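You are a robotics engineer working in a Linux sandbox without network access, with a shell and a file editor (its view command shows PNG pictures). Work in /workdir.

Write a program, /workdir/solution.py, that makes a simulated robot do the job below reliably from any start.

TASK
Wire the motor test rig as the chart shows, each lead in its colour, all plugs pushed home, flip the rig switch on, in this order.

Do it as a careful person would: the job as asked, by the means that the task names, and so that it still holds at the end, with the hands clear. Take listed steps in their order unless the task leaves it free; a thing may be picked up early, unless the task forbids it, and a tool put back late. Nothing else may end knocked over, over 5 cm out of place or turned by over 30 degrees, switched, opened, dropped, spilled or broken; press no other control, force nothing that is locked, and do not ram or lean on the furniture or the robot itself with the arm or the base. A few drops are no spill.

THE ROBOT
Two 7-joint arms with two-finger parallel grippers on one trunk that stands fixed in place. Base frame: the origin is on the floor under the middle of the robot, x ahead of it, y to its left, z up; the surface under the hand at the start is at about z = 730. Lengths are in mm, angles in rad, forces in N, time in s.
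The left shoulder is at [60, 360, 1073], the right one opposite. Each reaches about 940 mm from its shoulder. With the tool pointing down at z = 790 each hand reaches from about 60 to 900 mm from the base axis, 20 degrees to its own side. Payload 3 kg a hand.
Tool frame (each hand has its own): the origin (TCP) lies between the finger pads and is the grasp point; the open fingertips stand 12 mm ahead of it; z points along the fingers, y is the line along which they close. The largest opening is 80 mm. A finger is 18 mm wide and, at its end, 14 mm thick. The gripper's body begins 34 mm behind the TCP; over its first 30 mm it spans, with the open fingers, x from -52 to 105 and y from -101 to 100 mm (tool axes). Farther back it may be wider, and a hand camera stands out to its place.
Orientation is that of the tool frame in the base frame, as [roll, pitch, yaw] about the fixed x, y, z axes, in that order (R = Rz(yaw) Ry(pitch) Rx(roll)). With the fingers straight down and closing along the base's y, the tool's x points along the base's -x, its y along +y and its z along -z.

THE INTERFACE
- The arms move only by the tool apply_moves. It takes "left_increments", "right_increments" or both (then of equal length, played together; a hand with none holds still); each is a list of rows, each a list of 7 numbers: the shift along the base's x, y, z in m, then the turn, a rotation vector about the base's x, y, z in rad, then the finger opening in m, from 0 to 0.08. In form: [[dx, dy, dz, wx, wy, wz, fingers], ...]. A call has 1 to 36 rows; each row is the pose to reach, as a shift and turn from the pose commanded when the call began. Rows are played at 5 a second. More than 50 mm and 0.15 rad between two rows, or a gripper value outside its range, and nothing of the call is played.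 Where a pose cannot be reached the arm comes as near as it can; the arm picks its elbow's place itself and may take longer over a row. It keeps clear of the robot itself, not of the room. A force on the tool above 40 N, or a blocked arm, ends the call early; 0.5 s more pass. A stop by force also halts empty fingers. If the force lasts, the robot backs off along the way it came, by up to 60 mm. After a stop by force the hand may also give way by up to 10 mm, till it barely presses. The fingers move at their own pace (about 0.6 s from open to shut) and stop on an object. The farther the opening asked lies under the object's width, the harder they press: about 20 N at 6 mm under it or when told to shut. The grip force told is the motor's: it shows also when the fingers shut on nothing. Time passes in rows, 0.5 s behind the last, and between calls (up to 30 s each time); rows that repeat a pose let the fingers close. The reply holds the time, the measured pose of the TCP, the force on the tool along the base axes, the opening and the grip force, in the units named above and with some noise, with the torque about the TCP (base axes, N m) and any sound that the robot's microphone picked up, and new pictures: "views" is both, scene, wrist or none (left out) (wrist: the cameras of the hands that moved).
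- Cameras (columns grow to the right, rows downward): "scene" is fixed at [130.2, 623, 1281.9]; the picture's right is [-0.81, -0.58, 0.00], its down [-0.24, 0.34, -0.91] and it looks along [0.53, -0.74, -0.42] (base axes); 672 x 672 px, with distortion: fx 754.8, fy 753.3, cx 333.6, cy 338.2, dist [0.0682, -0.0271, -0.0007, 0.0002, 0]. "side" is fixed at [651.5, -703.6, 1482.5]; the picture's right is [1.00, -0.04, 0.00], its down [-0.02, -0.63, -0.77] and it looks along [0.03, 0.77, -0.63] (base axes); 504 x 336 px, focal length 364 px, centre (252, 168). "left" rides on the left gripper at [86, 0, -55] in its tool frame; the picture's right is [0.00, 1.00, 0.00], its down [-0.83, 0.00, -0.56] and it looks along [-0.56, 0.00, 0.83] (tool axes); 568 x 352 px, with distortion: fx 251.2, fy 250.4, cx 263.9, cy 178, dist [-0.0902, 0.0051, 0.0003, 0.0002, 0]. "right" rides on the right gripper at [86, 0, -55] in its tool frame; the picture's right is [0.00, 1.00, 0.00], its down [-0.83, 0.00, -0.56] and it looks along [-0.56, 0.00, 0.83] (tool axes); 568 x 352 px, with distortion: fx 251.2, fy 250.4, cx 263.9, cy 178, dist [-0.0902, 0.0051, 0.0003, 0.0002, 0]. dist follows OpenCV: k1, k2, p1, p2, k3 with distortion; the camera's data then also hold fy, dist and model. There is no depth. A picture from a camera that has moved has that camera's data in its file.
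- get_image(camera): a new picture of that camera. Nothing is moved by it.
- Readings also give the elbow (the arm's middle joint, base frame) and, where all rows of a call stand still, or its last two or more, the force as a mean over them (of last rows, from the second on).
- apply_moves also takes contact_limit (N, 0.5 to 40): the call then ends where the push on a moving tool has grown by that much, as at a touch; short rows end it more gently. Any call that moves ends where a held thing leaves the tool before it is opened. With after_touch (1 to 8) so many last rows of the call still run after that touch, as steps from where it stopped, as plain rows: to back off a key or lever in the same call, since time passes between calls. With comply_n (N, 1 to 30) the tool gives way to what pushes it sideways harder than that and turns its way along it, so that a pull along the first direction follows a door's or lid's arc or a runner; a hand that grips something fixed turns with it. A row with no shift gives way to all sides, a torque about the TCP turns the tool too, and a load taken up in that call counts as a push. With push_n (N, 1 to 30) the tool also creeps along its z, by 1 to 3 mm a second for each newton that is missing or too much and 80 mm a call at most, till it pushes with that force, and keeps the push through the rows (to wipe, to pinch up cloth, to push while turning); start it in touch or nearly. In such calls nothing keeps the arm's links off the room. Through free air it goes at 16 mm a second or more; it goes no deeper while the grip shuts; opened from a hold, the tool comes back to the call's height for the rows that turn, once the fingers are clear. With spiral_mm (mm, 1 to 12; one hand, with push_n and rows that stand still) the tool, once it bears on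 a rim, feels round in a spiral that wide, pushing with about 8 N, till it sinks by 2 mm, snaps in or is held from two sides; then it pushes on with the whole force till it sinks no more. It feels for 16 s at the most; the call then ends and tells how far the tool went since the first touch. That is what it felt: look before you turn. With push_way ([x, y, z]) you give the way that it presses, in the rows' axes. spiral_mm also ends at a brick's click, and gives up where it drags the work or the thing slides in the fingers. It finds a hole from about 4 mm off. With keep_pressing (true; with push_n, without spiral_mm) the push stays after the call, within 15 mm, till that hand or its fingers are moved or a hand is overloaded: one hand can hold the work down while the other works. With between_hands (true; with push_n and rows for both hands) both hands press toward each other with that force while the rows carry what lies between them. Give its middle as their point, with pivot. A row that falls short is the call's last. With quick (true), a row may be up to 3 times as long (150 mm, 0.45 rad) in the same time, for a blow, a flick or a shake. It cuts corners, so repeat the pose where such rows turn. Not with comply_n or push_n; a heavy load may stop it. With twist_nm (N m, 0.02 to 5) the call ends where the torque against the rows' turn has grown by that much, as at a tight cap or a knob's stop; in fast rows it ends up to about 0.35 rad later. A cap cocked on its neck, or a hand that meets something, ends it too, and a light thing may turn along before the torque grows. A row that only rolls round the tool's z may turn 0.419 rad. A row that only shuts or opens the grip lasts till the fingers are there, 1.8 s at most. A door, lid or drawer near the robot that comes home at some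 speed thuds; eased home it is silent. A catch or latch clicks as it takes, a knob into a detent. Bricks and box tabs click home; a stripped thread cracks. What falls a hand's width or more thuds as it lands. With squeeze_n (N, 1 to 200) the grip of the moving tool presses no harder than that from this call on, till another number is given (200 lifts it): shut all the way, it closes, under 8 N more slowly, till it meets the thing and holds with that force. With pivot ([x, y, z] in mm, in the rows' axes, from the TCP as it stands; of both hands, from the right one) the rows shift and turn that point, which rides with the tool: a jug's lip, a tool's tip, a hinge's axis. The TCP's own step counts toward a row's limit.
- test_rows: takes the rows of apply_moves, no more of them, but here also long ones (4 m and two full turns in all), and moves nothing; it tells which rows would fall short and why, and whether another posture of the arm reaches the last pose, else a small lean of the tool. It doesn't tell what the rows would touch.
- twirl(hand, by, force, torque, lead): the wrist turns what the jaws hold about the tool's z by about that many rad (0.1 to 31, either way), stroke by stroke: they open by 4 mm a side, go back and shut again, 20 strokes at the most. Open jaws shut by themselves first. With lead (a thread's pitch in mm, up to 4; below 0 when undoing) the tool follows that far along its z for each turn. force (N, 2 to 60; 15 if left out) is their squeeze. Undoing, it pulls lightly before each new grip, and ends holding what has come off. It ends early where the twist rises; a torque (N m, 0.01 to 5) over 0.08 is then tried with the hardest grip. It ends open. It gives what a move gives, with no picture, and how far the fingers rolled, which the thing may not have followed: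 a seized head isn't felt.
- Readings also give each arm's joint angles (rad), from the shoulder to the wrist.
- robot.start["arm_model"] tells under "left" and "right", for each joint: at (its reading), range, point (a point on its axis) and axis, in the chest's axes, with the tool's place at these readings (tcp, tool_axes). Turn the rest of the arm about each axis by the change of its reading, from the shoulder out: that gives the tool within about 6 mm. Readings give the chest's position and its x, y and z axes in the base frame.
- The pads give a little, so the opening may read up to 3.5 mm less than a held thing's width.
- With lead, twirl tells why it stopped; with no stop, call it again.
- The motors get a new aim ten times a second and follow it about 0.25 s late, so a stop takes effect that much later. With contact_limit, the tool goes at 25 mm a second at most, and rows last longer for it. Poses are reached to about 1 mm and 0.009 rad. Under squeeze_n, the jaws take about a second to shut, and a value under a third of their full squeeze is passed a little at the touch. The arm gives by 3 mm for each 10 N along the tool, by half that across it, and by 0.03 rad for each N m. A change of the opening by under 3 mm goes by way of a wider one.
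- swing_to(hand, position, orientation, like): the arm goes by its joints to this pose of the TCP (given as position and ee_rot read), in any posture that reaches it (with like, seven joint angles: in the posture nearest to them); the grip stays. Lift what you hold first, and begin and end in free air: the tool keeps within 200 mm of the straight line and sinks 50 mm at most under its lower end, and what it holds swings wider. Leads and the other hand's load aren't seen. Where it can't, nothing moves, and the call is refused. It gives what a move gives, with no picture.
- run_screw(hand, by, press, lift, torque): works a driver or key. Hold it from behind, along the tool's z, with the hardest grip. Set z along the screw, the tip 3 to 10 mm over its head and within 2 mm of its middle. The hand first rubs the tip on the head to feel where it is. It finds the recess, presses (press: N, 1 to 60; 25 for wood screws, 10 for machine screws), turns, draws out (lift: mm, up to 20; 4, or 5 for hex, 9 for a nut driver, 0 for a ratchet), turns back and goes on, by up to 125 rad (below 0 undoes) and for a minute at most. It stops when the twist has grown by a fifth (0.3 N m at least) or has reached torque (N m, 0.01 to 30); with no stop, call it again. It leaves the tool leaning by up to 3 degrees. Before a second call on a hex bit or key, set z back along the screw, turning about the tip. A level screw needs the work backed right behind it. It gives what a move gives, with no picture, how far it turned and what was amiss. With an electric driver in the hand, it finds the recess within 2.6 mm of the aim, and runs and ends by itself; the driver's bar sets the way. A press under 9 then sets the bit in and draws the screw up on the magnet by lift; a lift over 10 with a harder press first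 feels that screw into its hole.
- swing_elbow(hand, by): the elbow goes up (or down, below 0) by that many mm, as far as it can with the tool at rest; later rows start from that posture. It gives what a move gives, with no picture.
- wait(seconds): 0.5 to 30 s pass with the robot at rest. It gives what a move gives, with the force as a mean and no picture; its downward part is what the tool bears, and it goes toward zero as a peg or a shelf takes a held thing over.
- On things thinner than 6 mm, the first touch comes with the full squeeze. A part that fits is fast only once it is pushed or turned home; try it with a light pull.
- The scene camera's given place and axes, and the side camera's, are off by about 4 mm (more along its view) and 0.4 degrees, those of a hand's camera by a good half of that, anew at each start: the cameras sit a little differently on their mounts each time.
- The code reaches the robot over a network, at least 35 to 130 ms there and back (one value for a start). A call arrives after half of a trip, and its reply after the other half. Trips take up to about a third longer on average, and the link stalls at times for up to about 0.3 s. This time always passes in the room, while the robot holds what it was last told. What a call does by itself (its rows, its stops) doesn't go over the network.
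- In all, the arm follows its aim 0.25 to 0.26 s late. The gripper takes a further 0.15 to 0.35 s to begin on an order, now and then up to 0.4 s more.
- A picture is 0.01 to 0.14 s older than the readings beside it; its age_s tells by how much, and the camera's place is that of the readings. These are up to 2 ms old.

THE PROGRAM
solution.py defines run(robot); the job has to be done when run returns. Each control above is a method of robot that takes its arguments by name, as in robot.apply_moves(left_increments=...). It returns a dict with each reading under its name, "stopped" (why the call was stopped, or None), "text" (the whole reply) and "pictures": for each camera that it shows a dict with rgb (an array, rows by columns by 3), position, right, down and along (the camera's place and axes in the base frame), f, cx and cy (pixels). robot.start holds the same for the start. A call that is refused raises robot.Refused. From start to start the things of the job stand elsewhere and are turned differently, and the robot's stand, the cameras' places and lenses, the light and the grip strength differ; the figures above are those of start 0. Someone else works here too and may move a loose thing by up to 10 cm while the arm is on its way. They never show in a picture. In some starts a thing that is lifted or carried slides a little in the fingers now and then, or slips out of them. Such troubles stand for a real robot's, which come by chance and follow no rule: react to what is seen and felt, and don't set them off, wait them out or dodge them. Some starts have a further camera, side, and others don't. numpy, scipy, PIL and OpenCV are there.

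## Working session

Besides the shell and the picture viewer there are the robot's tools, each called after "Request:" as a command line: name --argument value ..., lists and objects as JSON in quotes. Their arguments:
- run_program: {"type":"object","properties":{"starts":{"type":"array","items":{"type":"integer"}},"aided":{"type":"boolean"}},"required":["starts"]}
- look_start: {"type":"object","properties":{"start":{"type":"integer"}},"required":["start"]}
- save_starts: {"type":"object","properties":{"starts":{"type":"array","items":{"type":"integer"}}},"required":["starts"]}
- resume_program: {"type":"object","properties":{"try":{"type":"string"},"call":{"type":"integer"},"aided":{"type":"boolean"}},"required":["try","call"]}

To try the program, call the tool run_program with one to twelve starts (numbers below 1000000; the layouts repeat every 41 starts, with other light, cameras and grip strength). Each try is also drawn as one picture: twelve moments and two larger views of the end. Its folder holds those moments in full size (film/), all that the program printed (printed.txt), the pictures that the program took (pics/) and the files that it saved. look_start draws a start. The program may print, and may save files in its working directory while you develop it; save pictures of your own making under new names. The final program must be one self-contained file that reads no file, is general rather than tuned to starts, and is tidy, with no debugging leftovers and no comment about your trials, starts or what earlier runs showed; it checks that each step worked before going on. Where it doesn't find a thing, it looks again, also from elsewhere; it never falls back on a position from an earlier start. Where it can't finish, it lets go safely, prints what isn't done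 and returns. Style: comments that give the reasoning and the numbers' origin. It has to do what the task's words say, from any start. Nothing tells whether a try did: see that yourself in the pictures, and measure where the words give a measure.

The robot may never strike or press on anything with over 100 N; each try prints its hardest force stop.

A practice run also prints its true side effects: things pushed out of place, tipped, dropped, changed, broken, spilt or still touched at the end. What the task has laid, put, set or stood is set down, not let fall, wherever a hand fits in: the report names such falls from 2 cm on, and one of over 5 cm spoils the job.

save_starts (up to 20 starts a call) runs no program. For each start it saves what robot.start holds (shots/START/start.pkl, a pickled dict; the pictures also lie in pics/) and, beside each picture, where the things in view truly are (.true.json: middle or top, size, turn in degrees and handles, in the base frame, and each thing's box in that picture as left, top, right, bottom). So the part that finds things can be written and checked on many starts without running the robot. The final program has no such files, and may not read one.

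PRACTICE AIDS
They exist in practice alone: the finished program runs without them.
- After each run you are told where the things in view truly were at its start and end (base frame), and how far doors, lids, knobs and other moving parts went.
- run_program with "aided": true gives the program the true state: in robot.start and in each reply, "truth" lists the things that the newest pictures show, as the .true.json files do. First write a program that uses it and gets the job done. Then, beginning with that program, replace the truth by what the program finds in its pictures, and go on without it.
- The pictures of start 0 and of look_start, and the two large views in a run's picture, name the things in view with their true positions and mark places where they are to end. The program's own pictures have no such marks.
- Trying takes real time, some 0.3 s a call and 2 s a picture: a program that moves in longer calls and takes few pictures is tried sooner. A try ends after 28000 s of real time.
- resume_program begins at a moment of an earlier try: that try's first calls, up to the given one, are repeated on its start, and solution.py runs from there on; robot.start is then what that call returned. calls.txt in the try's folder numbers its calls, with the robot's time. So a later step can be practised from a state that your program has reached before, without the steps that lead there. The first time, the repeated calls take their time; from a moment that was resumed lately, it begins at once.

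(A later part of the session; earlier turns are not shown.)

Request:
run_program --starts '[77,78,79,80,82,83,84,85,86,87,88,90]' --aided false

```text
start 77: the program ran to its end; ended at 1073 s after 387 calls; force stops 0; side effects: none; picture: runs/021_start77/film.png
truly, at the start (base frame, mm): red test lead middle [533.0, 67.0, 733.0]; red test plug middle [628.0, 93.0, 736.0], turned 91.0 degrees; red test plug middle [629.0, 47.0, 736.0], turned 91.0 degrees; black test lead middle [576.0, -2.0, 733.0]; black test plug middle [673.0, 9.0, 736.0], turned 83.0 degrees; black test plug middle [668.0, -37.0, 736.0], turned 83.0 degrees; green test lead middle [575.0, -116.0, 734.0]; green test plug middle [669.0, -82.0, 736.0], turned 99.0 degrees; green test plug middle [670.0, -117.0, 736.0], turned 100.0 degrees; yellow test lead middle [560.0, -176.0, 734.0]; yellow test plug middle [656.0, -193.0, 736.0], turned 70.0 degrees; yellow test plug middle [639.0, -236.0, 736.0], turned 66.0 degrees; blue test lead middle [482.0, -293.0, 733.0]; blue test plug middle [574.0, -260.0, 736.0], turned 97.0 degrees; blue test plug middle [580.0, -305.0, 736.0], turned 97.0 degrees; rig switch middle [770.0, 57.0, 813.0], slid to 0.0 (shut 0.0, open 10.0)
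truly, at the end (base frame, mm): red test lead middle [623.0, 19.0, 759.0]; red test plug middle [712.0, 70.0, 783.0], turned 90.0 degrees; red test plug middle [712.0, -29.0, 783.0], turned 90.0 degrees; black test lead middle [623.0, -18.0, 761.0]; black test plug middle [712.0, 34.0, 783.0], turned 90.0 degrees; black test plug middle [713.0, -65.0, 783.0], turned 90.0 degrees; green test lead middle [623.0, -220.0, 762.0]; green test plug middle [713.0, -272.0, 783.0], turned -90.0 degrees; green test plug middle [713.0, -177.0, 783.0], turned -90.0 degrees; yellow test lead middle [627.0, -170.0, 759.0]; yellow test plug middle [713.0, -105.0, 783.0], turned 90.0 degrees; yellow test plug middle [713.0, -236.0, 783.0], turned 90.0 degrees; blue test lead middle [632.0, -224.0, 759.0]; blue test plug middle [713.0, -141.0, 783.0], turned 90.0 degrees; blue test plug middle [713.0, -308.0, 783.0], turned 90.0 degrees; rig switch middle [770.0, 47.0, 813.0], slid to 10.0 (shut 0.0, open 10.0)
truly, parts that move: rig switch slides from 0 (shut) to 10 (open) mm: 0 at the start, 0 to 10 on the way, 10 at the end
knob 166.30492813141683
Done: all five leads are wired as the chart shows, and the rig is on.

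start 78: the program ran to its end; ended at 1112 s after 402 calls; force stops 0; side effects: none; picture: runs/021_start78/film.png
truly, at the start (base frame, mm): red test lead middle [523.0, 225.0, 733.0]; red test plug middle [620.0, 239.0, 736.0], turned 85.0 degrees; red test plug middle [616.0, 194.0, 736.0], turned 85.0 degrees; black test lead middle [557.0, 68.0, 733.0]; black test plug middle [645.0, 112.0, 736.0], turned 104.0 degrees; black test plug middle [657.0, 68.0, 736.0], turned 105.0 degrees; green test lead middle [508.0, 4.0, 733.0]; green test plug middle [607.0, 9.0, 736.0], turned 81.0 degrees; green test plug middle [597.0, -36.0, 736.0], turned 78.0 degrees; yellow test lead middle [550.0, -106.0, 733.0]; yellow test plug middle [644.0, -79.0, 736.0], turned 93.0 degrees; yellow test plug middle [646.0, -125.0, 736.0], turned 93.0 degrees; blue test lead middle [588.0, -277.0, 733.0]; blue test plug middle [652.0, -203.0, 736.0], turned 126.0 degrees; blue test plug middle [679.0, -240.0, 736.0], turned 126.0 degrees; rig switch middle [770.0, 157.0, 813.0], slid to 0.0 (shut 0.0, open 10.0)
truly, at the end (base frame, mm): red test lead middle [623.0, 119.0, 759.0]; red test plug middle [712.0, 170.0, 783.0], turned 90.0 degrees; red test plug middle [712.0, 71.0, 783.0], turned 90.0 degrees; black test lead middle [623.0, 83.0, 761.0]; black test plug middle [712.0, 134.0, 783.0], turned 90.0 degrees; black test plug middle [712.0, 35.0, 783.0], turned 90.0 degrees; green test lead middle [623.0, -122.0, 759.0]; green test plug middle [712.0, -77.0, 783.0], turned 90.0 degrees; green test plug middle [713.0, -172.0, 783.0], turned 90.0 degrees; yellow test lead middle [627.0, -70.0, 758.0]; yellow test plug middle [712.0, -5.0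, 783.0], turned 90.0 degrees; yellow test plug middle [712.0, -136.0, 783.0], turned 91.0 degrees; blue test lead middle [633.0, -122.0, 758.0]; blue test plug middle [713.0, -41.0, 783.0], turned 90.0 degrees; blue test plug middle [713.0, -208.0, 783.0], turned 90.0 degrees; rig switch middle [770.0, 147.0, 813.0], slid to 10.0 (shut 0.0, open 10.0)
truly, parts that move: rig switch slides from 0 (shut) to 10 (open) mm: 0 at the start, 0 to 10 on the way, 10 at the end
knob 166.17046688382194
Done: all five leads are wired as the chart shows, and the rig is on.

start 79: the program ran to its end; ended at 1296 s after 434 calls; force stops 0; side effects: none; picture: runs/021_start79/film.png
truly, at the start (base frame, mm): red test lead middle [475.0, 41.0, 746.0]; red test plug middle [542.0, 113.0, 736.0], turned 9.0 degrees; red test plug middle [566.0, 65.0, 736.0], turned -164.0 degrees; black test lead middle [499.0, 10.0, 734.0]; black test plug middle [598.0, 15.0, 736.0], turned 81.0 degrees; black test plug middle [589.0, -30.0, 736.0], turned 82.0 degrees; green test lead middle [499.0, -163.0, 733.0]; green test plug middle [584.0, -112.0, 736.0], turned 107.0 degrees; green test plug middle [598.0, -156.0, 736.0], turned 107.0 degrees; yellow test lead middle [514.0, -238.0, 734.0]; yellow test plug middle [608.0, -212.0, 736.0], turned 91.0 degrees; yellow test plug middle [609.0, -258.0, 736.0], turned 91.0 degrees; blue test lead middle [423.0, -302.0, 733.0]; blue test plug middle [511.0, -259.0, 736.0], turned 103.0 degrees; blue test plug middle [522.0, -304.0, 736.0], turned 103.0 degrees; rig switch middle [720.0, 57.0, 813.0], slid to 0.0 (shut 0.0, open 10.0)
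truly, at the end (base frame, mm): red test lead middle [574.0, 17.0, 758.0]; red test plug middle [662.0, 70.0, 783.0], turned 90.0 degrees; red test plug middle [662.0, -29.0, 783.0], turned 90.0 degrees; black test lead middle [573.0, -17.0, 760.0]; black test plug middle [662.0, 34.0, 783.0], turned 90.0 degrees; black test plug middle [662.0, -65.0, 783.0], turned 90.0 degrees; green test lead middle [573.0, -221.0, 758.0]; green test plug middle [662.0, -177.0, 783.0], turned 90.0 degrees; green test plug middle [662.0, -272.0, 783.0], turned 90.0 degrees; yellow test lead middle [575.0, -168.0, 763.0]; yellow test plug middle [662.0, -105.0, 783.0], turned 90.0 degrees; yellow test plug middle [662.0, -236.0, 783.0], turned 90.0 degrees; blue test lead middle [580.0, -224.0, 764.0]; blue test plug middle [662.0, -141.0, 783.0], turned 90.0 degrees; blue test plug middle [662.0, -308.0, 783.0], turned 90.0 degrees; rig switch middle [720.0, 47.0, 813.0], slid to 10.0 (shut 0.0, open 10.0)
truly, parts that move: rig switch slides from 0 (shut) to 10 (open) mm: 0 at the start, 0 to 10 on the way, 10 at the end
knob 165.9354657687991
Done: all five leads are wired as the chart shows, and the rig is on.

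start 80: the program ran to its end; ended at 1176 s after 411 calls; force stops 0; side effects: none; picture: runs/021_start80/film.png
truly, at the start (base frame, mm): red test lead middle [524.0, 207.0, 734.0]; red test plug middle [617.0, 237.0, 736.0], turned 95.0 degrees; red test plug middle [621.0, 190.0, 736.0], turned 88.0 degrees; black test lead middle [559.0, 169.0, 733.0]; black test plug middle [655.0, 140.0, 736.0], turned 60.0 degrees; black test plug middle [629.0, 101.0, 736.0], turned 61.0 degrees; green test lead middle [571.0, 22.0, 733.0]; green test plug middle [664.0, 55.0, 736.0], turned 96.0 degrees; green test plug middle [669.0, 9.0, 736.0], turned 96.0 degrees; yellow test lead middle [548.0, -123.0, 733.0]; yellow test plug middle [631.0, -69.0, 736.0], turned 110.0 degrees; yellow test plug middle [646.0, -113.0, 736.0], turned 110.0 degrees; blue test lead middle [496.0, -194.0, 733.0]; blue test plug middle [593.0, -184.0, 736.0], turned 82.0 degrees; blue test plug middle [587.0, -230.0, 736.0], turned 82.0 degrees; rig switch middle [770.0, 157.0, 813.0], slid to 0.0 (shut 0.0, open 10.0)
truly, at the end (base frame, mm): red test lead middle [623.0, 119.0, 761.0]; red test plug middle [712.0, 170.0, 783.0], turned 90.0 degrees; red test plug middle [712.0, 71.0, 783.0], turned 90.0 degrees; black test lead middle [623.0, 83.0, 759.0]; black test plug middle [712.0, 134.0, 783.0], turned 90.0 degrees; black test plug middle [712.0, 35.0, 783.0], turned 90.0 degrees; green test lead middle [623.0, -123.0, 759.0]; green test plug middle [712.0, -77.0, 783.0], turned 90.0 degrees; green test plug middle [712.0, -172.0, 783.0], turned 90.0 degrees; yellow test lead middle [627.0, -69.0, 759.0]; yellow test plug middle [712.0, -5.0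, 783.0], turned 90.0 degrees; yellow test plug middle [712.0, -136.0, 783.0], turned 90.0 degrees; blue test lead middle [632.0, -122.0, 759.0]; blue test plug middle [712.0, -41.0, 783.0], turned 90.0 degrees; blue test plug middle [712.0, -208.0, 783.0], turned 90.0 degrees; rig switch middle [770.0, 147.0, 813.0], slid to 10.0 (shut 0.0, open 10.0)
truly, parts that move: rig switch slides from 0 (shut) to 10 (open) mm: 0 at the start, 0 to 10 on the way, 10 at the end
knob 166.30729701952723
Done: all five leads are wired as the chart shows, and the rig is on.

start 82: the program ran to its end; ended at 1200 s after 414 calls; force stops 0; side effects: none; picture: runs/021_start82/film.png
truly, at the start (base frame, mm): red test lead middle [572.0, 127.0, 733.0]; red test plug middle [650.0, 181.0, 736.0], turned 111.0 degrees; red test plug middle [667.0, 155.0, 736.0], turned 116.0 degrees; black test lead middle [582.0, 94.0, 734.0]; black test plug middle [688.0, 88.0, 736.0], turned 80.0 degrees; black test plug middle [660.0, 50.0, 736.0], turned 81.0 degrees; green test lead middle [541.0, -36.0, 733.0]; green test plug middle [637.0, -12.0, 736.0], turned 92.0 degrees; green test plug middle [636.0, -55.0, 736.0], turned 93.0 degrees; yellow test lead middle [607.0, -82.0, 733.0]; yellow test plug middle [703.0, -91.0, 736.0], turned 72.0 degrees; yellow test plug middle [691.0, -133.0, 736.0], turned 70.0 degrees; blue test lead middle [537.0, -228.0, 733.0]; blue test plug middle [633.0, -210.0, 736.0], turned 87.0 degrees; blue test plug middle [631.0, -256.0, 736.0], turned 87.0 degrees; rig switch middle [820.0, 157.0, 813.0], slid to 0.0 (shut 0.0, open 10.0)
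truly, at the end (base frame, mm): red test lead middle [674.0, 126.0, 762.0]; red test plug middle [762.0, 71.0, 783.0], turned -90.0 degrees; red test plug middle [762.0, 170.0, 783.0], turned -90.0 degrees; black test lead middle [673.0, 83.0, 760.0]; black test plug middle [762.0, 134.0, 783.0], turned 90.0 degrees; black test plug middle [762.0, 35.0, 783.0], turned 90.0 degrees; green test lead middle [673.0, -122.0, 759.0]; green test plug middle [762.0, -77.0, 783.0], turned 90.0 degrees; green test plug middle [763.0, -172.0, 783.0], turned 90.0 degrees; yellow test lead middle [676.0, -68.0, 761.0]; yellow test plug middle [762.0, -5.0, 783.0], turned 90.0 degrees; yellow test plug middle [762.0, -136.0, 783.0], turned 89.0 degrees; blue test lead middle [682.0, -122.0, 760.0]; blue test plug middle [762.0, -41.0, 783.0], turned 90.0 degrees; blue test plug middle [763.0, -208.0, 783.0], turned 90.0 degrees; rig switch middle [820.0, 147.0, 813.0], slid to 10.0 (shut 0.0, open 10.0)
truly, parts that move: rig switch slides from 0 (shut) to 10 (open) mm: 0 at the start, 0 to 10 on the way, 10 at the end
knob 166.66119909502262
Done: all five leads are wired as the chart shows, and the rig is on.

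start 83: the program ran to its end; ended at 1226 s after 429 calls; force stops 0; side effects: none; picture: runs/021_start83/film.png
truly, at the start (base frame, mm): red test lead middle [621.0, 121.0, 733.0]; red test plug middle [703.0, 173.0, 736.0], turned 110.0 degrees; red test plug middle [720.0, 132.0, 736.0], turned 105.0 degrees; black test lead middle [633.0, 80.0, 734.0]; black test plug middle [730.0, 58.0, 736.0], turned 65.0 degrees; black test plug middle [708.0, 17.0, 736.0], turned 65.0 degrees; green test lead middle [630.0, -20.0, 733.0]; green test plug middle [722.0, -55.0, 736.0], turned 55.0 degrees; green test plug middle [696.0, -93.0, 736.0], turned 55.0 degrees; yellow test lead middle [569.0, -207.0, 733.0]; yellow test plug middle [655.0, -160.0, 736.0], turned 105.0 degrees; yellow test plug middle [667.0, -205.0, 736.0], turned 105.0 degrees; blue test lead middle [621.0, -291.0, 733.0]; blue test plug middle [716.0, -269.0, 736.0], turned 89.0 degrees; blue test plug middle [716.0, -315.0, 736.0], turned 89.0 degrees; rig switch middle [820.0, 107.0, 813.0], slid to 0.0 (shut 0.0, open 10.0)
truly, at the end (base frame, mm): red test lead middle [673.0, 73.0, 761.0]; red test plug middle [762.0, 120.0, 783.0], turned 90.0 degrees; red test plug middle [762.0, 21.0, 783.0], turned 90.0 degrees; black test lead middle [673.0, 33.0, 759.0]; black test plug middle [762.0, 84.0, 783.0], turned 90.0 degrees; black test plug middle [762.0, -15.0, 783.0], turned 90.0 degrees; green test lead middle [673.0, -171.0, 758.0]; green test plug middle [762.0, -127.0, 783.0], turned 90.0 degrees; green test plug middle [763.0, -222.0, 783.0], turned 90.0 degrees; yellow test lead middle [677.0, -118.0, 758.0]; yellow test plug middle [762.0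, -55.0, 783.0], turned 90.0 degrees; yellow test plug middle [763.0, -186.0, 783.0], turned 90.0 degrees; blue test lead middle [683.0, -173.0, 758.0]; blue test plug middle [762.0, -91.0, 783.0], turned 90.0 degrees; blue test plug middle [763.0, -258.0, 783.0], turned 90.0 degrees; rig switch middle [820.0, 97.0, 813.0], slid to 10.0 (shut 0.0, open 10.0)
truly, parts that move: rig switch slides from 0 (shut) to 10 (open) mm: 0 at the start, 0 to 10 on the way, 10 at the end
knob 166.229
Done: all five leads are wired as the chart shows, and the rig is on.

start 84: the program ran to its end; ended at 1180 s after 412 calls; force stops 0; side effects: none; picture: runs/021_start84/film.png
truly, at the start (base frame, mm): red test lead middle [400.0, 193.0, 734.0]; red test plug middle [494.0, 224.0, 736.0], turned 98.0 degrees; red test plug middle [497.0, 183.0, 736.0], turned 94.0 degrees; black test lead middle [342.0, 116.0, 733.0]; black test plug middle [437.0, 141.0, 736.0], turned 93.0 degrees; black test plug middle [438.0, 93.0, 736.0], turned 90.0 degrees; green test lead middle [428.0, 146.0, 733.0]; green test plug middle [525.0, 126.0, 736.0], turned 66.0 degrees; green test plug middle [505.0, 85.0, 736.0], turned 65.0 degrees; yellow test lead middle [355.0, -54.0, 733.0]; yellow test plug middle [452.0, -39.0, 736.0], turned 86.0 degrees; yellow test plug middle [448.0, -85.0, 736.0], turned 86.0 degrees; blue test lead middle [395.0, -170.0, 733.0]; blue test plug middle [483.0, -129.0, 736.0], turned 102.0 degrees; blue test plug middle [493.0, -174.0, 736.0], turned 102.0 degrees; rig switch middle [620.0, 207.0, 813.0], slid to 0.0 (shut 0.0, open 10.0)
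truly, at the end (base frame, mm): red test lead middle [473.0, 169.0, 759.0]; red test plug middle [562.0, 220.0, 783.0], turned 90.0 degrees; red test plug middle [562.0, 121.0, 783.0], turned 90.0 degrees; black test lead middle [472.0, 130.0, 762.0]; black test plug middle [562.0, 184.0, 783.0], turned 90.0 degrees; black test plug middle [562.0, 85.0, 783.0], turned 90.0 degrees; green test lead middle [473.0, -72.0, 759.0]; green test plug middle [562.0, -27.0, 783.0], turned 90.0 degrees; green test plug middle [563.0, -122.0, 783.0], turned 90.0 degrees; yellow test lead middle [477.0, -19.0, 759.0]; yellow test plug middle [562.0, 45.0, 783.0], turned 90.0 degrees; yellow test plug middle [563.0, -86.0, 783.0], turned 90.0 degrees; blue test lead middle [482.0, -72.0, 759.0]; blue test plug middle [562.0, 9.0, 783.0], turned 90.0 degrees; blue test plug middle [563.0, -158.0, 783.0], turned 90.0 degrees; rig switch middle [620.0, 197.0, 813.0], slid to 10.0 (shut 0.0, open 10.0)
truly, parts that move: rig switch slides from 0 (shut) to 10 (open) mm: 0 at the start, 0 to 10 on the way, 10 at the end
knob 166.05769230769232
Done: all five leads are wired as the chart shows, and the rig is on.

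start 85: the program ran to its end; ended at 1103 s after 399 calls; force stops 0; side effects: none; picture: runs/021_start85/film.png
truly, at the start (base frame, mm): red test lead middle [666.0, 291.0, 733.0]; red test plug middle [767.0, 286.0, 736.0], turned 64.0 degrees; red test plug middle [747.0, 244.0, 736.0], turned 64.0 degrees; black test lead middle [500.0, 37.0, 733.0]; black test plug middle [578.0, 97.0, 736.0], turned 115.0 degrees; black test plug middle [597.0, 55.0, 736.0], turned 115.0 degrees; green test lead middle [519.0, -22.0, 733.0]; green test plug middle [611.0, 15.0, 736.0], turned 98.0 degrees; green test plug middle [617.0, -31.0, 736.0], turned 98.0 degrees; yellow test lead middle [492.0, -94.0, 733.0]; yellow test plug middle [588.0, -77.0, 736.0], turned 87.0 degrees; yellow test plug middle [585.0, -123.0, 736.0], turned 87.0 degrees; blue test lead middle [468.0, -206.0, 733.0]; blue test plug middle [561.0, -177.0, 736.0], turned 94.0 degrees; blue test plug middle [564.0, -223.0, 736.0], turned 94.0 degrees; rig switch middle [770.0, 157.0, 813.0], slid to 0.0 (shut 0.0, open 10.0)
truly, at the end (base frame, mm): red test lead middle [624.0, 111.0, 759.0]; red test plug middle [712.0, 170.0, 783.0], turned 90.0 degrees; red test plug middle [712.0, 71.0, 783.0], turned 90.0 degrees; black test lead middle [623.0, 83.0, 760.0]; black test plug middle [712.0, 134.0, 783.0], turned 90.0 degrees; black test plug middle [712.0, 35.0, 783.0], turned 90.0 degrees; green test lead middle [623.0, -122.0, 759.0]; green test plug middle [712.0, -77.0, 783.0], turned 90.0 degrees; green test plug middle [712.0, -172.0, 783.0], turned 90.0 degrees; yellow test lead middle [626.0, -66.0, 761.0]; yellow test plug middle [712.0, -5.0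, 783.0], turned 90.0 degrees; yellow test plug middle [712.0, -136.0, 783.0], turned 89.0 degrees; blue test lead middle [631.0, -125.0, 759.0]; blue test plug middle [712.0, -41.0, 783.0], turned 90.0 degrees; blue test plug middle [712.0, -208.0, 783.0], turned 90.0 degrees; rig switch middle [770.0, 147.0, 813.0], slid to 10.0 (shut 0.0, open 10.0)
truly, parts that move: rig switch slides from 0 (shut) to 10 (open) mm: 0 at the start, 0 to 10 on the way, 10 at the end
knob 166.02105263157895
Done: all five leads are wired as the chart shows, and the rig is on.

start 86: the program ran to its end; ended at 1157 s after 415 calls; force stops 0; side effects: none; picture: runs/021_start86/film.png
truly, at the start (base frame, mm): red test lead middle [626.0, 243.0, 733.0]; red test plug middle [724.0, 232.0, 736.0], turned 70.0 degrees; red test plug middle [708.0, 189.0, 736.0], turned 70.0 degrees; black test lead middle [601.0, 59.0, 735.0]; black test plug middle [664.0, 127.0, 736.0], turned 120.0 degrees; black test plug middle [696.0, 100.0, 736.0], turned 123.0 degrees; green test lead middle [618.0, 30.0, 733.0]; green test plug middle [717.0, 21.0, 736.0], turned 76.0 degrees; green test plug middle [701.0, -21.0, 736.0], turned 71.0 degrees; yellow test lead middle [634.0, -123.0, 733.0]; yellow test plug middle [719.0, -81.0, 736.0], turned 109.0 degrees; yellow test plug middle [734.0, -125.0, 736.0], turned 109.0 degrees; blue test lead middle [574.0, -178.0, 733.0]; blue test plug middle [669.0, -154.0, 736.0], turned 91.0 degrees; blue test plug middle [669.0, -200.0, 736.0], turned 91.0 degrees; rig switch middle [820.0, 157.0, 813.0], slid to 0.0 (shut 0.0, open 10.0)
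truly, at the end (base frame, mm): red test lead middle [673.0, 119.0, 759.0]; red test plug middle [762.0, 170.0, 783.0], turned 90.0 degrees; red test plug middle [762.0, 71.0, 783.0], turned 90.0 degrees; black test lead middle [673.0, 86.0, 763.0]; black test plug middle [762.0, 134.0, 783.0], turned 90.0 degrees; black test plug middle [762.0, 35.0, 783.0], turned 90.0 degrees; green test lead middle [673.0, -123.0, 759.0]; green test plug middle [763.0, -77.0, 783.0], turned 90.0 degrees; green test plug middle [763.0, -172.0, 783.0], turned 90.0 degrees; yellow test lead middle [677.0, -63.0, 759.0]; yellow test plug middle [762.0, -5.0, 783.0], turned 90.0 degrees; yellow test plug middle [763.0, -136.0, 783.0], turned 90.0 degrees; blue test lead middle [682.0, -122.0, 759.0]; blue test plug middle [762.0, -41.0, 783.0], turned 90.0 degrees; blue test plug middle [763.0, -208.0, 783.0], turned 90.0 degrees; rig switch middle [820.0, 147.0, 813.0], slid to 10.0 (shut 0.0, open 10.0)
truly, parts that move: rig switch slides from 0 (shut) to 10 (open) mm: 0 at the start, 0 to 10 on the way, 10 at the end
knob 165.9930032292788
Done: all five leads are wired as the chart shows, and the rig is on.

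start 87: the program ran to its end; ended at 1163 s after 398 calls; force stops 0; side effects: none; picture: runs/021_start87/film.png
truly, at the start (base frame, mm): red test lead middle [483.0, 119.0, 733.0]; red test plug middle [581.0, 125.0, 736.0], turned 80.0 degrees; red test plug middle [573.0, 79.0, 736.0], turned 80.0 degrees; black test lead middle [417.0, -22.0, 733.0]; black test plug middle [498.0, 34.0, 736.0], turned 111.0 degrees; black test plug middle [514.0, -9.0, 736.0], turned 111.0 degrees; green test lead middle [393.0, -91.0, 734.0]; green test plug middle [485.0, -52.0, 736.0], turned 101.0 degrees; green test plug middle [491.0, -98.0, 736.0], turned 98.0 degrees; yellow test lead middle [387.0, -147.0, 734.0]; yellow test plug middle [483.0, -150.0, 736.0], turned 76.0 degrees; yellow test plug middle [474.0, -199.0, 736.0], turned 70.0 degrees; blue test lead middle [493.0, -230.0, 733.0]; blue test plug middle [570.0, -170.0, 736.0], turned 115.0 degrees; blue test plug middle [589.0, -212.0, 736.0], turned 115.0 degrees; rig switch middle [670.0, 107.0, 813.0], slid to 0.0 (shut 0.0, open 10.0)
truly, at the end (base frame, mm): red test lead middle [523.0, 68.0, 758.0]; red test plug middle [612.0, 120.0, 783.0], turned 90.0 degrees; red test plug middle [612.0, 21.0, 783.0], turned 90.0 degrees; black test lead middle [523.0, 32.0, 760.0]; black test plug middle [612.0, 84.0, 783.0], turned 90.0 degrees; black test plug middle [612.0, -15.0, 783.0], turned 90.0 degrees; green test lead middle [523.0, -172.0, 761.0]; green test plug middle [612.0, -222.0, 783.0], turned -90.0 degrees; green test plug middle [612.0, -127.0, 783.0], turned -90.0 degrees; yellow test lead middle [525.0, -119.0, 763.0]; yellow test plug middle [612.0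, -55.0, 783.0], turned 90.0 degrees; yellow test plug middle [612.0, -186.0, 783.0], turned 91.0 degrees; blue test lead middle [532.0, -172.0, 759.0]; blue test plug middle [612.0, -91.0, 783.0], turned 90.0 degrees; blue test plug middle [612.0, -258.0, 783.0], turned 90.0 degrees; rig switch middle [670.0, 97.0, 813.0], slid to 10.0 (shut 0.0, open 10.0)
truly, parts that move: rig switch slides from 0 (shut) to 10 (open) mm: 0 at the start, 0 to 10 on the way, 10 at the end
knob 166.04262788365097
Done: all five leads are wired as the chart shows, and the rig is on.

start 88: the program ran to its end; ended at 990 s after 356 calls; force stops 1, the hardest at 40 N; side effects: none; picture: runs/021_start88/film.png
truly, at the start (base frame, mm): red test lead middle [515.0, 316.0, 733.0]; red test plug middle [605.0, 356.0, 736.0], turned 100.0 degrees; red test plug middle [613.0, 310.0, 736.0], turned 100.0 degrees; black test lead middle [484.0, 209.0, 733.0]; black test plug middle [582.0, 217.0, 736.0], turned 82.0 degrees; black test plug middle [575.0, 172.0, 736.0], turned 82.0 degrees; green test lead middle [533.0, 56.0, 733.0]; green test plug middle [610.0, 118.0, 736.0], turned 115.0 degrees; green test plug middle [630.0, 76.0, 736.0], turned 115.0 degrees; yellow test lead middle [432.0, -56.0, 733.0]; yellow test plug middle [507.0, 6.0, 736.0], turned 116.0 degrees; yellow test plug middle [528.0, -35.0, 736.0], turned 116.0 degrees; blue test lead middle [490.0, -116.0, 733.0]; blue test plug middle [582.0, -84.0, 736.0], turned 96.0 degrees; blue test plug middle [587.0, -130.0, 736.0], turned 96.0 degrees; rig switch middle [720.0, 257.0, 813.0], slid to 0.0 (shut 0.0, open 10.0)
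truly, at the end (base frame, mm): red test lead middle [573.0, 219.0, 759.0]; red test plug middle [662.0, 270.0, 783.0], turned 90.0 degrees; red test plug middle [662.0, 171.0, 783.0], turned 90.0 degrees; black test lead middle [573.0, 183.0, 760.0]; black test plug middle [662.0, 234.0, 783.0], turned 90.0 degrees; black test plug middle [662.0, 135.0, 783.0], turned 90.0 degrees; green test lead middle [573.0, -22.0, 759.0]; green test plug middle [662.0, 23.0, 783.0], turned 90.0 degrees; green test plug middle [663.0, -72.0, 783.0], turned 90.0 degrees; yellow test lead middle [575.0, 29.0, 762.0]; yellow test plug middle [662.0, 95.0, 783.0], turned 90.0 degrees; yellow test plug middle [662.0, -36.0, 783.0], turned 90.0 degrees; blue test lead middle [581.0, -23.0, 760.0]; blue test plug middle [662.0, 59.0, 783.0], turned 90.0 degrees; blue test plug middle [663.0, -108.0, 783.0], turned 90.0 degrees; rig switch middle [720.0, 247.0, 813.0], slid to 10.0 (shut 0.0, open 10.0)
truly, parts that move: rig switch slides from 0 (shut) to 10 (open) mm: 0 at the start, 0 to 10 on the way, 10 at the end
knob 165.975935828877
Done: all five leads are wired as the chart shows, and the rig is on.

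start 90: the program ran to its end; ended at 1185 s after 408 calls; force stops 0; side effects: none; picture: runs/021_start90/film.png
truly, at the start (base frame, mm): red test lead middle [528.0, 111.0, 733.0]; red test plug middle [602.0, 175.0, 736.0], turned 118.0 degrees; red test plug middle [623.0, 135.0, 736.0], turned 117.0 degrees; black test lead middle [589.0, 185.0, 733.0]; black test plug middle [684.0, 211.0, 736.0], turned 92.0 degrees; black test plug middle [685.0, 165.0, 736.0], turned 92.0 degrees; green test lead middle [586.0, -57.0, 733.0]; green test plug middle [663.0, 1.0, 736.0], turned 117.0 degrees; green test plug middle [684.0, -40.0, 736.0], turned 117.0 degrees; yellow test lead middle [475.0, -129.0, 733.0]; yellow test plug middle [568.0, -98.0, 736.0], turned 95.0 degrees; yellow test plug middle [572.0, -144.0, 736.0], turned 95.0 degrees; blue test lead middle [586.0, -239.0, 733.0]; blue test plug middle [674.0, -196.0, 736.0], turned 103.0 degrees; blue test plug middle [684.0, -241.0, 736.0], turned 103.0 degrees; rig switch middle [770.0, 157.0, 813.0], slid to 0.0 (shut 0.0, open 10.0)
truly, at the end (base frame, mm): red test lead middle [623.0, 117.0, 760.0]; red test plug middle [712.0, 170.0, 783.0], turned 90.0 degrees; red test plug middle [712.0, 71.0, 783.0], turned 90.0 degrees; black test lead middle [623.0, 82.0, 759.0]; black test plug middle [712.0, 134.0, 783.0], turned 90.0 degrees; black test plug middle [712.0, 35.0, 783.0], turned 90.0 degrees; green test lead middle [623.0, -118.0, 760.0]; green test plug middle [712.0, -77.0, 783.0], turned 90.0 degrees; green test plug middle [712.0, -172.0, 783.0], turned 90.0 degrees; yellow test lead middle [625.0, -71.0, 763.0]; yellow test plug middle [712.0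, -5.0, 783.0], turned 90.0 degrees; yellow test plug middle [712.0, -136.0, 783.0], turned 90.0 degrees; blue test lead middle [631.0, -122.0, 761.0]; blue test plug middle [712.0, -41.0, 783.0], turned 90.0 degrees; blue test plug middle [712.0, -208.0, 783.0], turned 90.0 degrees; rig switch middle [770.0, 147.0, 813.0], slid to 10.0 (shut 0.0, open 10.0)
truly, parts that move: rig switch slides from 0 (shut) to 10 (open) mm: 0 at the start, 0 to 10 on the way, 10 at the end
knob 166.30618556701032
Done: all five leads are wired as the chart shows, and the rig is on.
```

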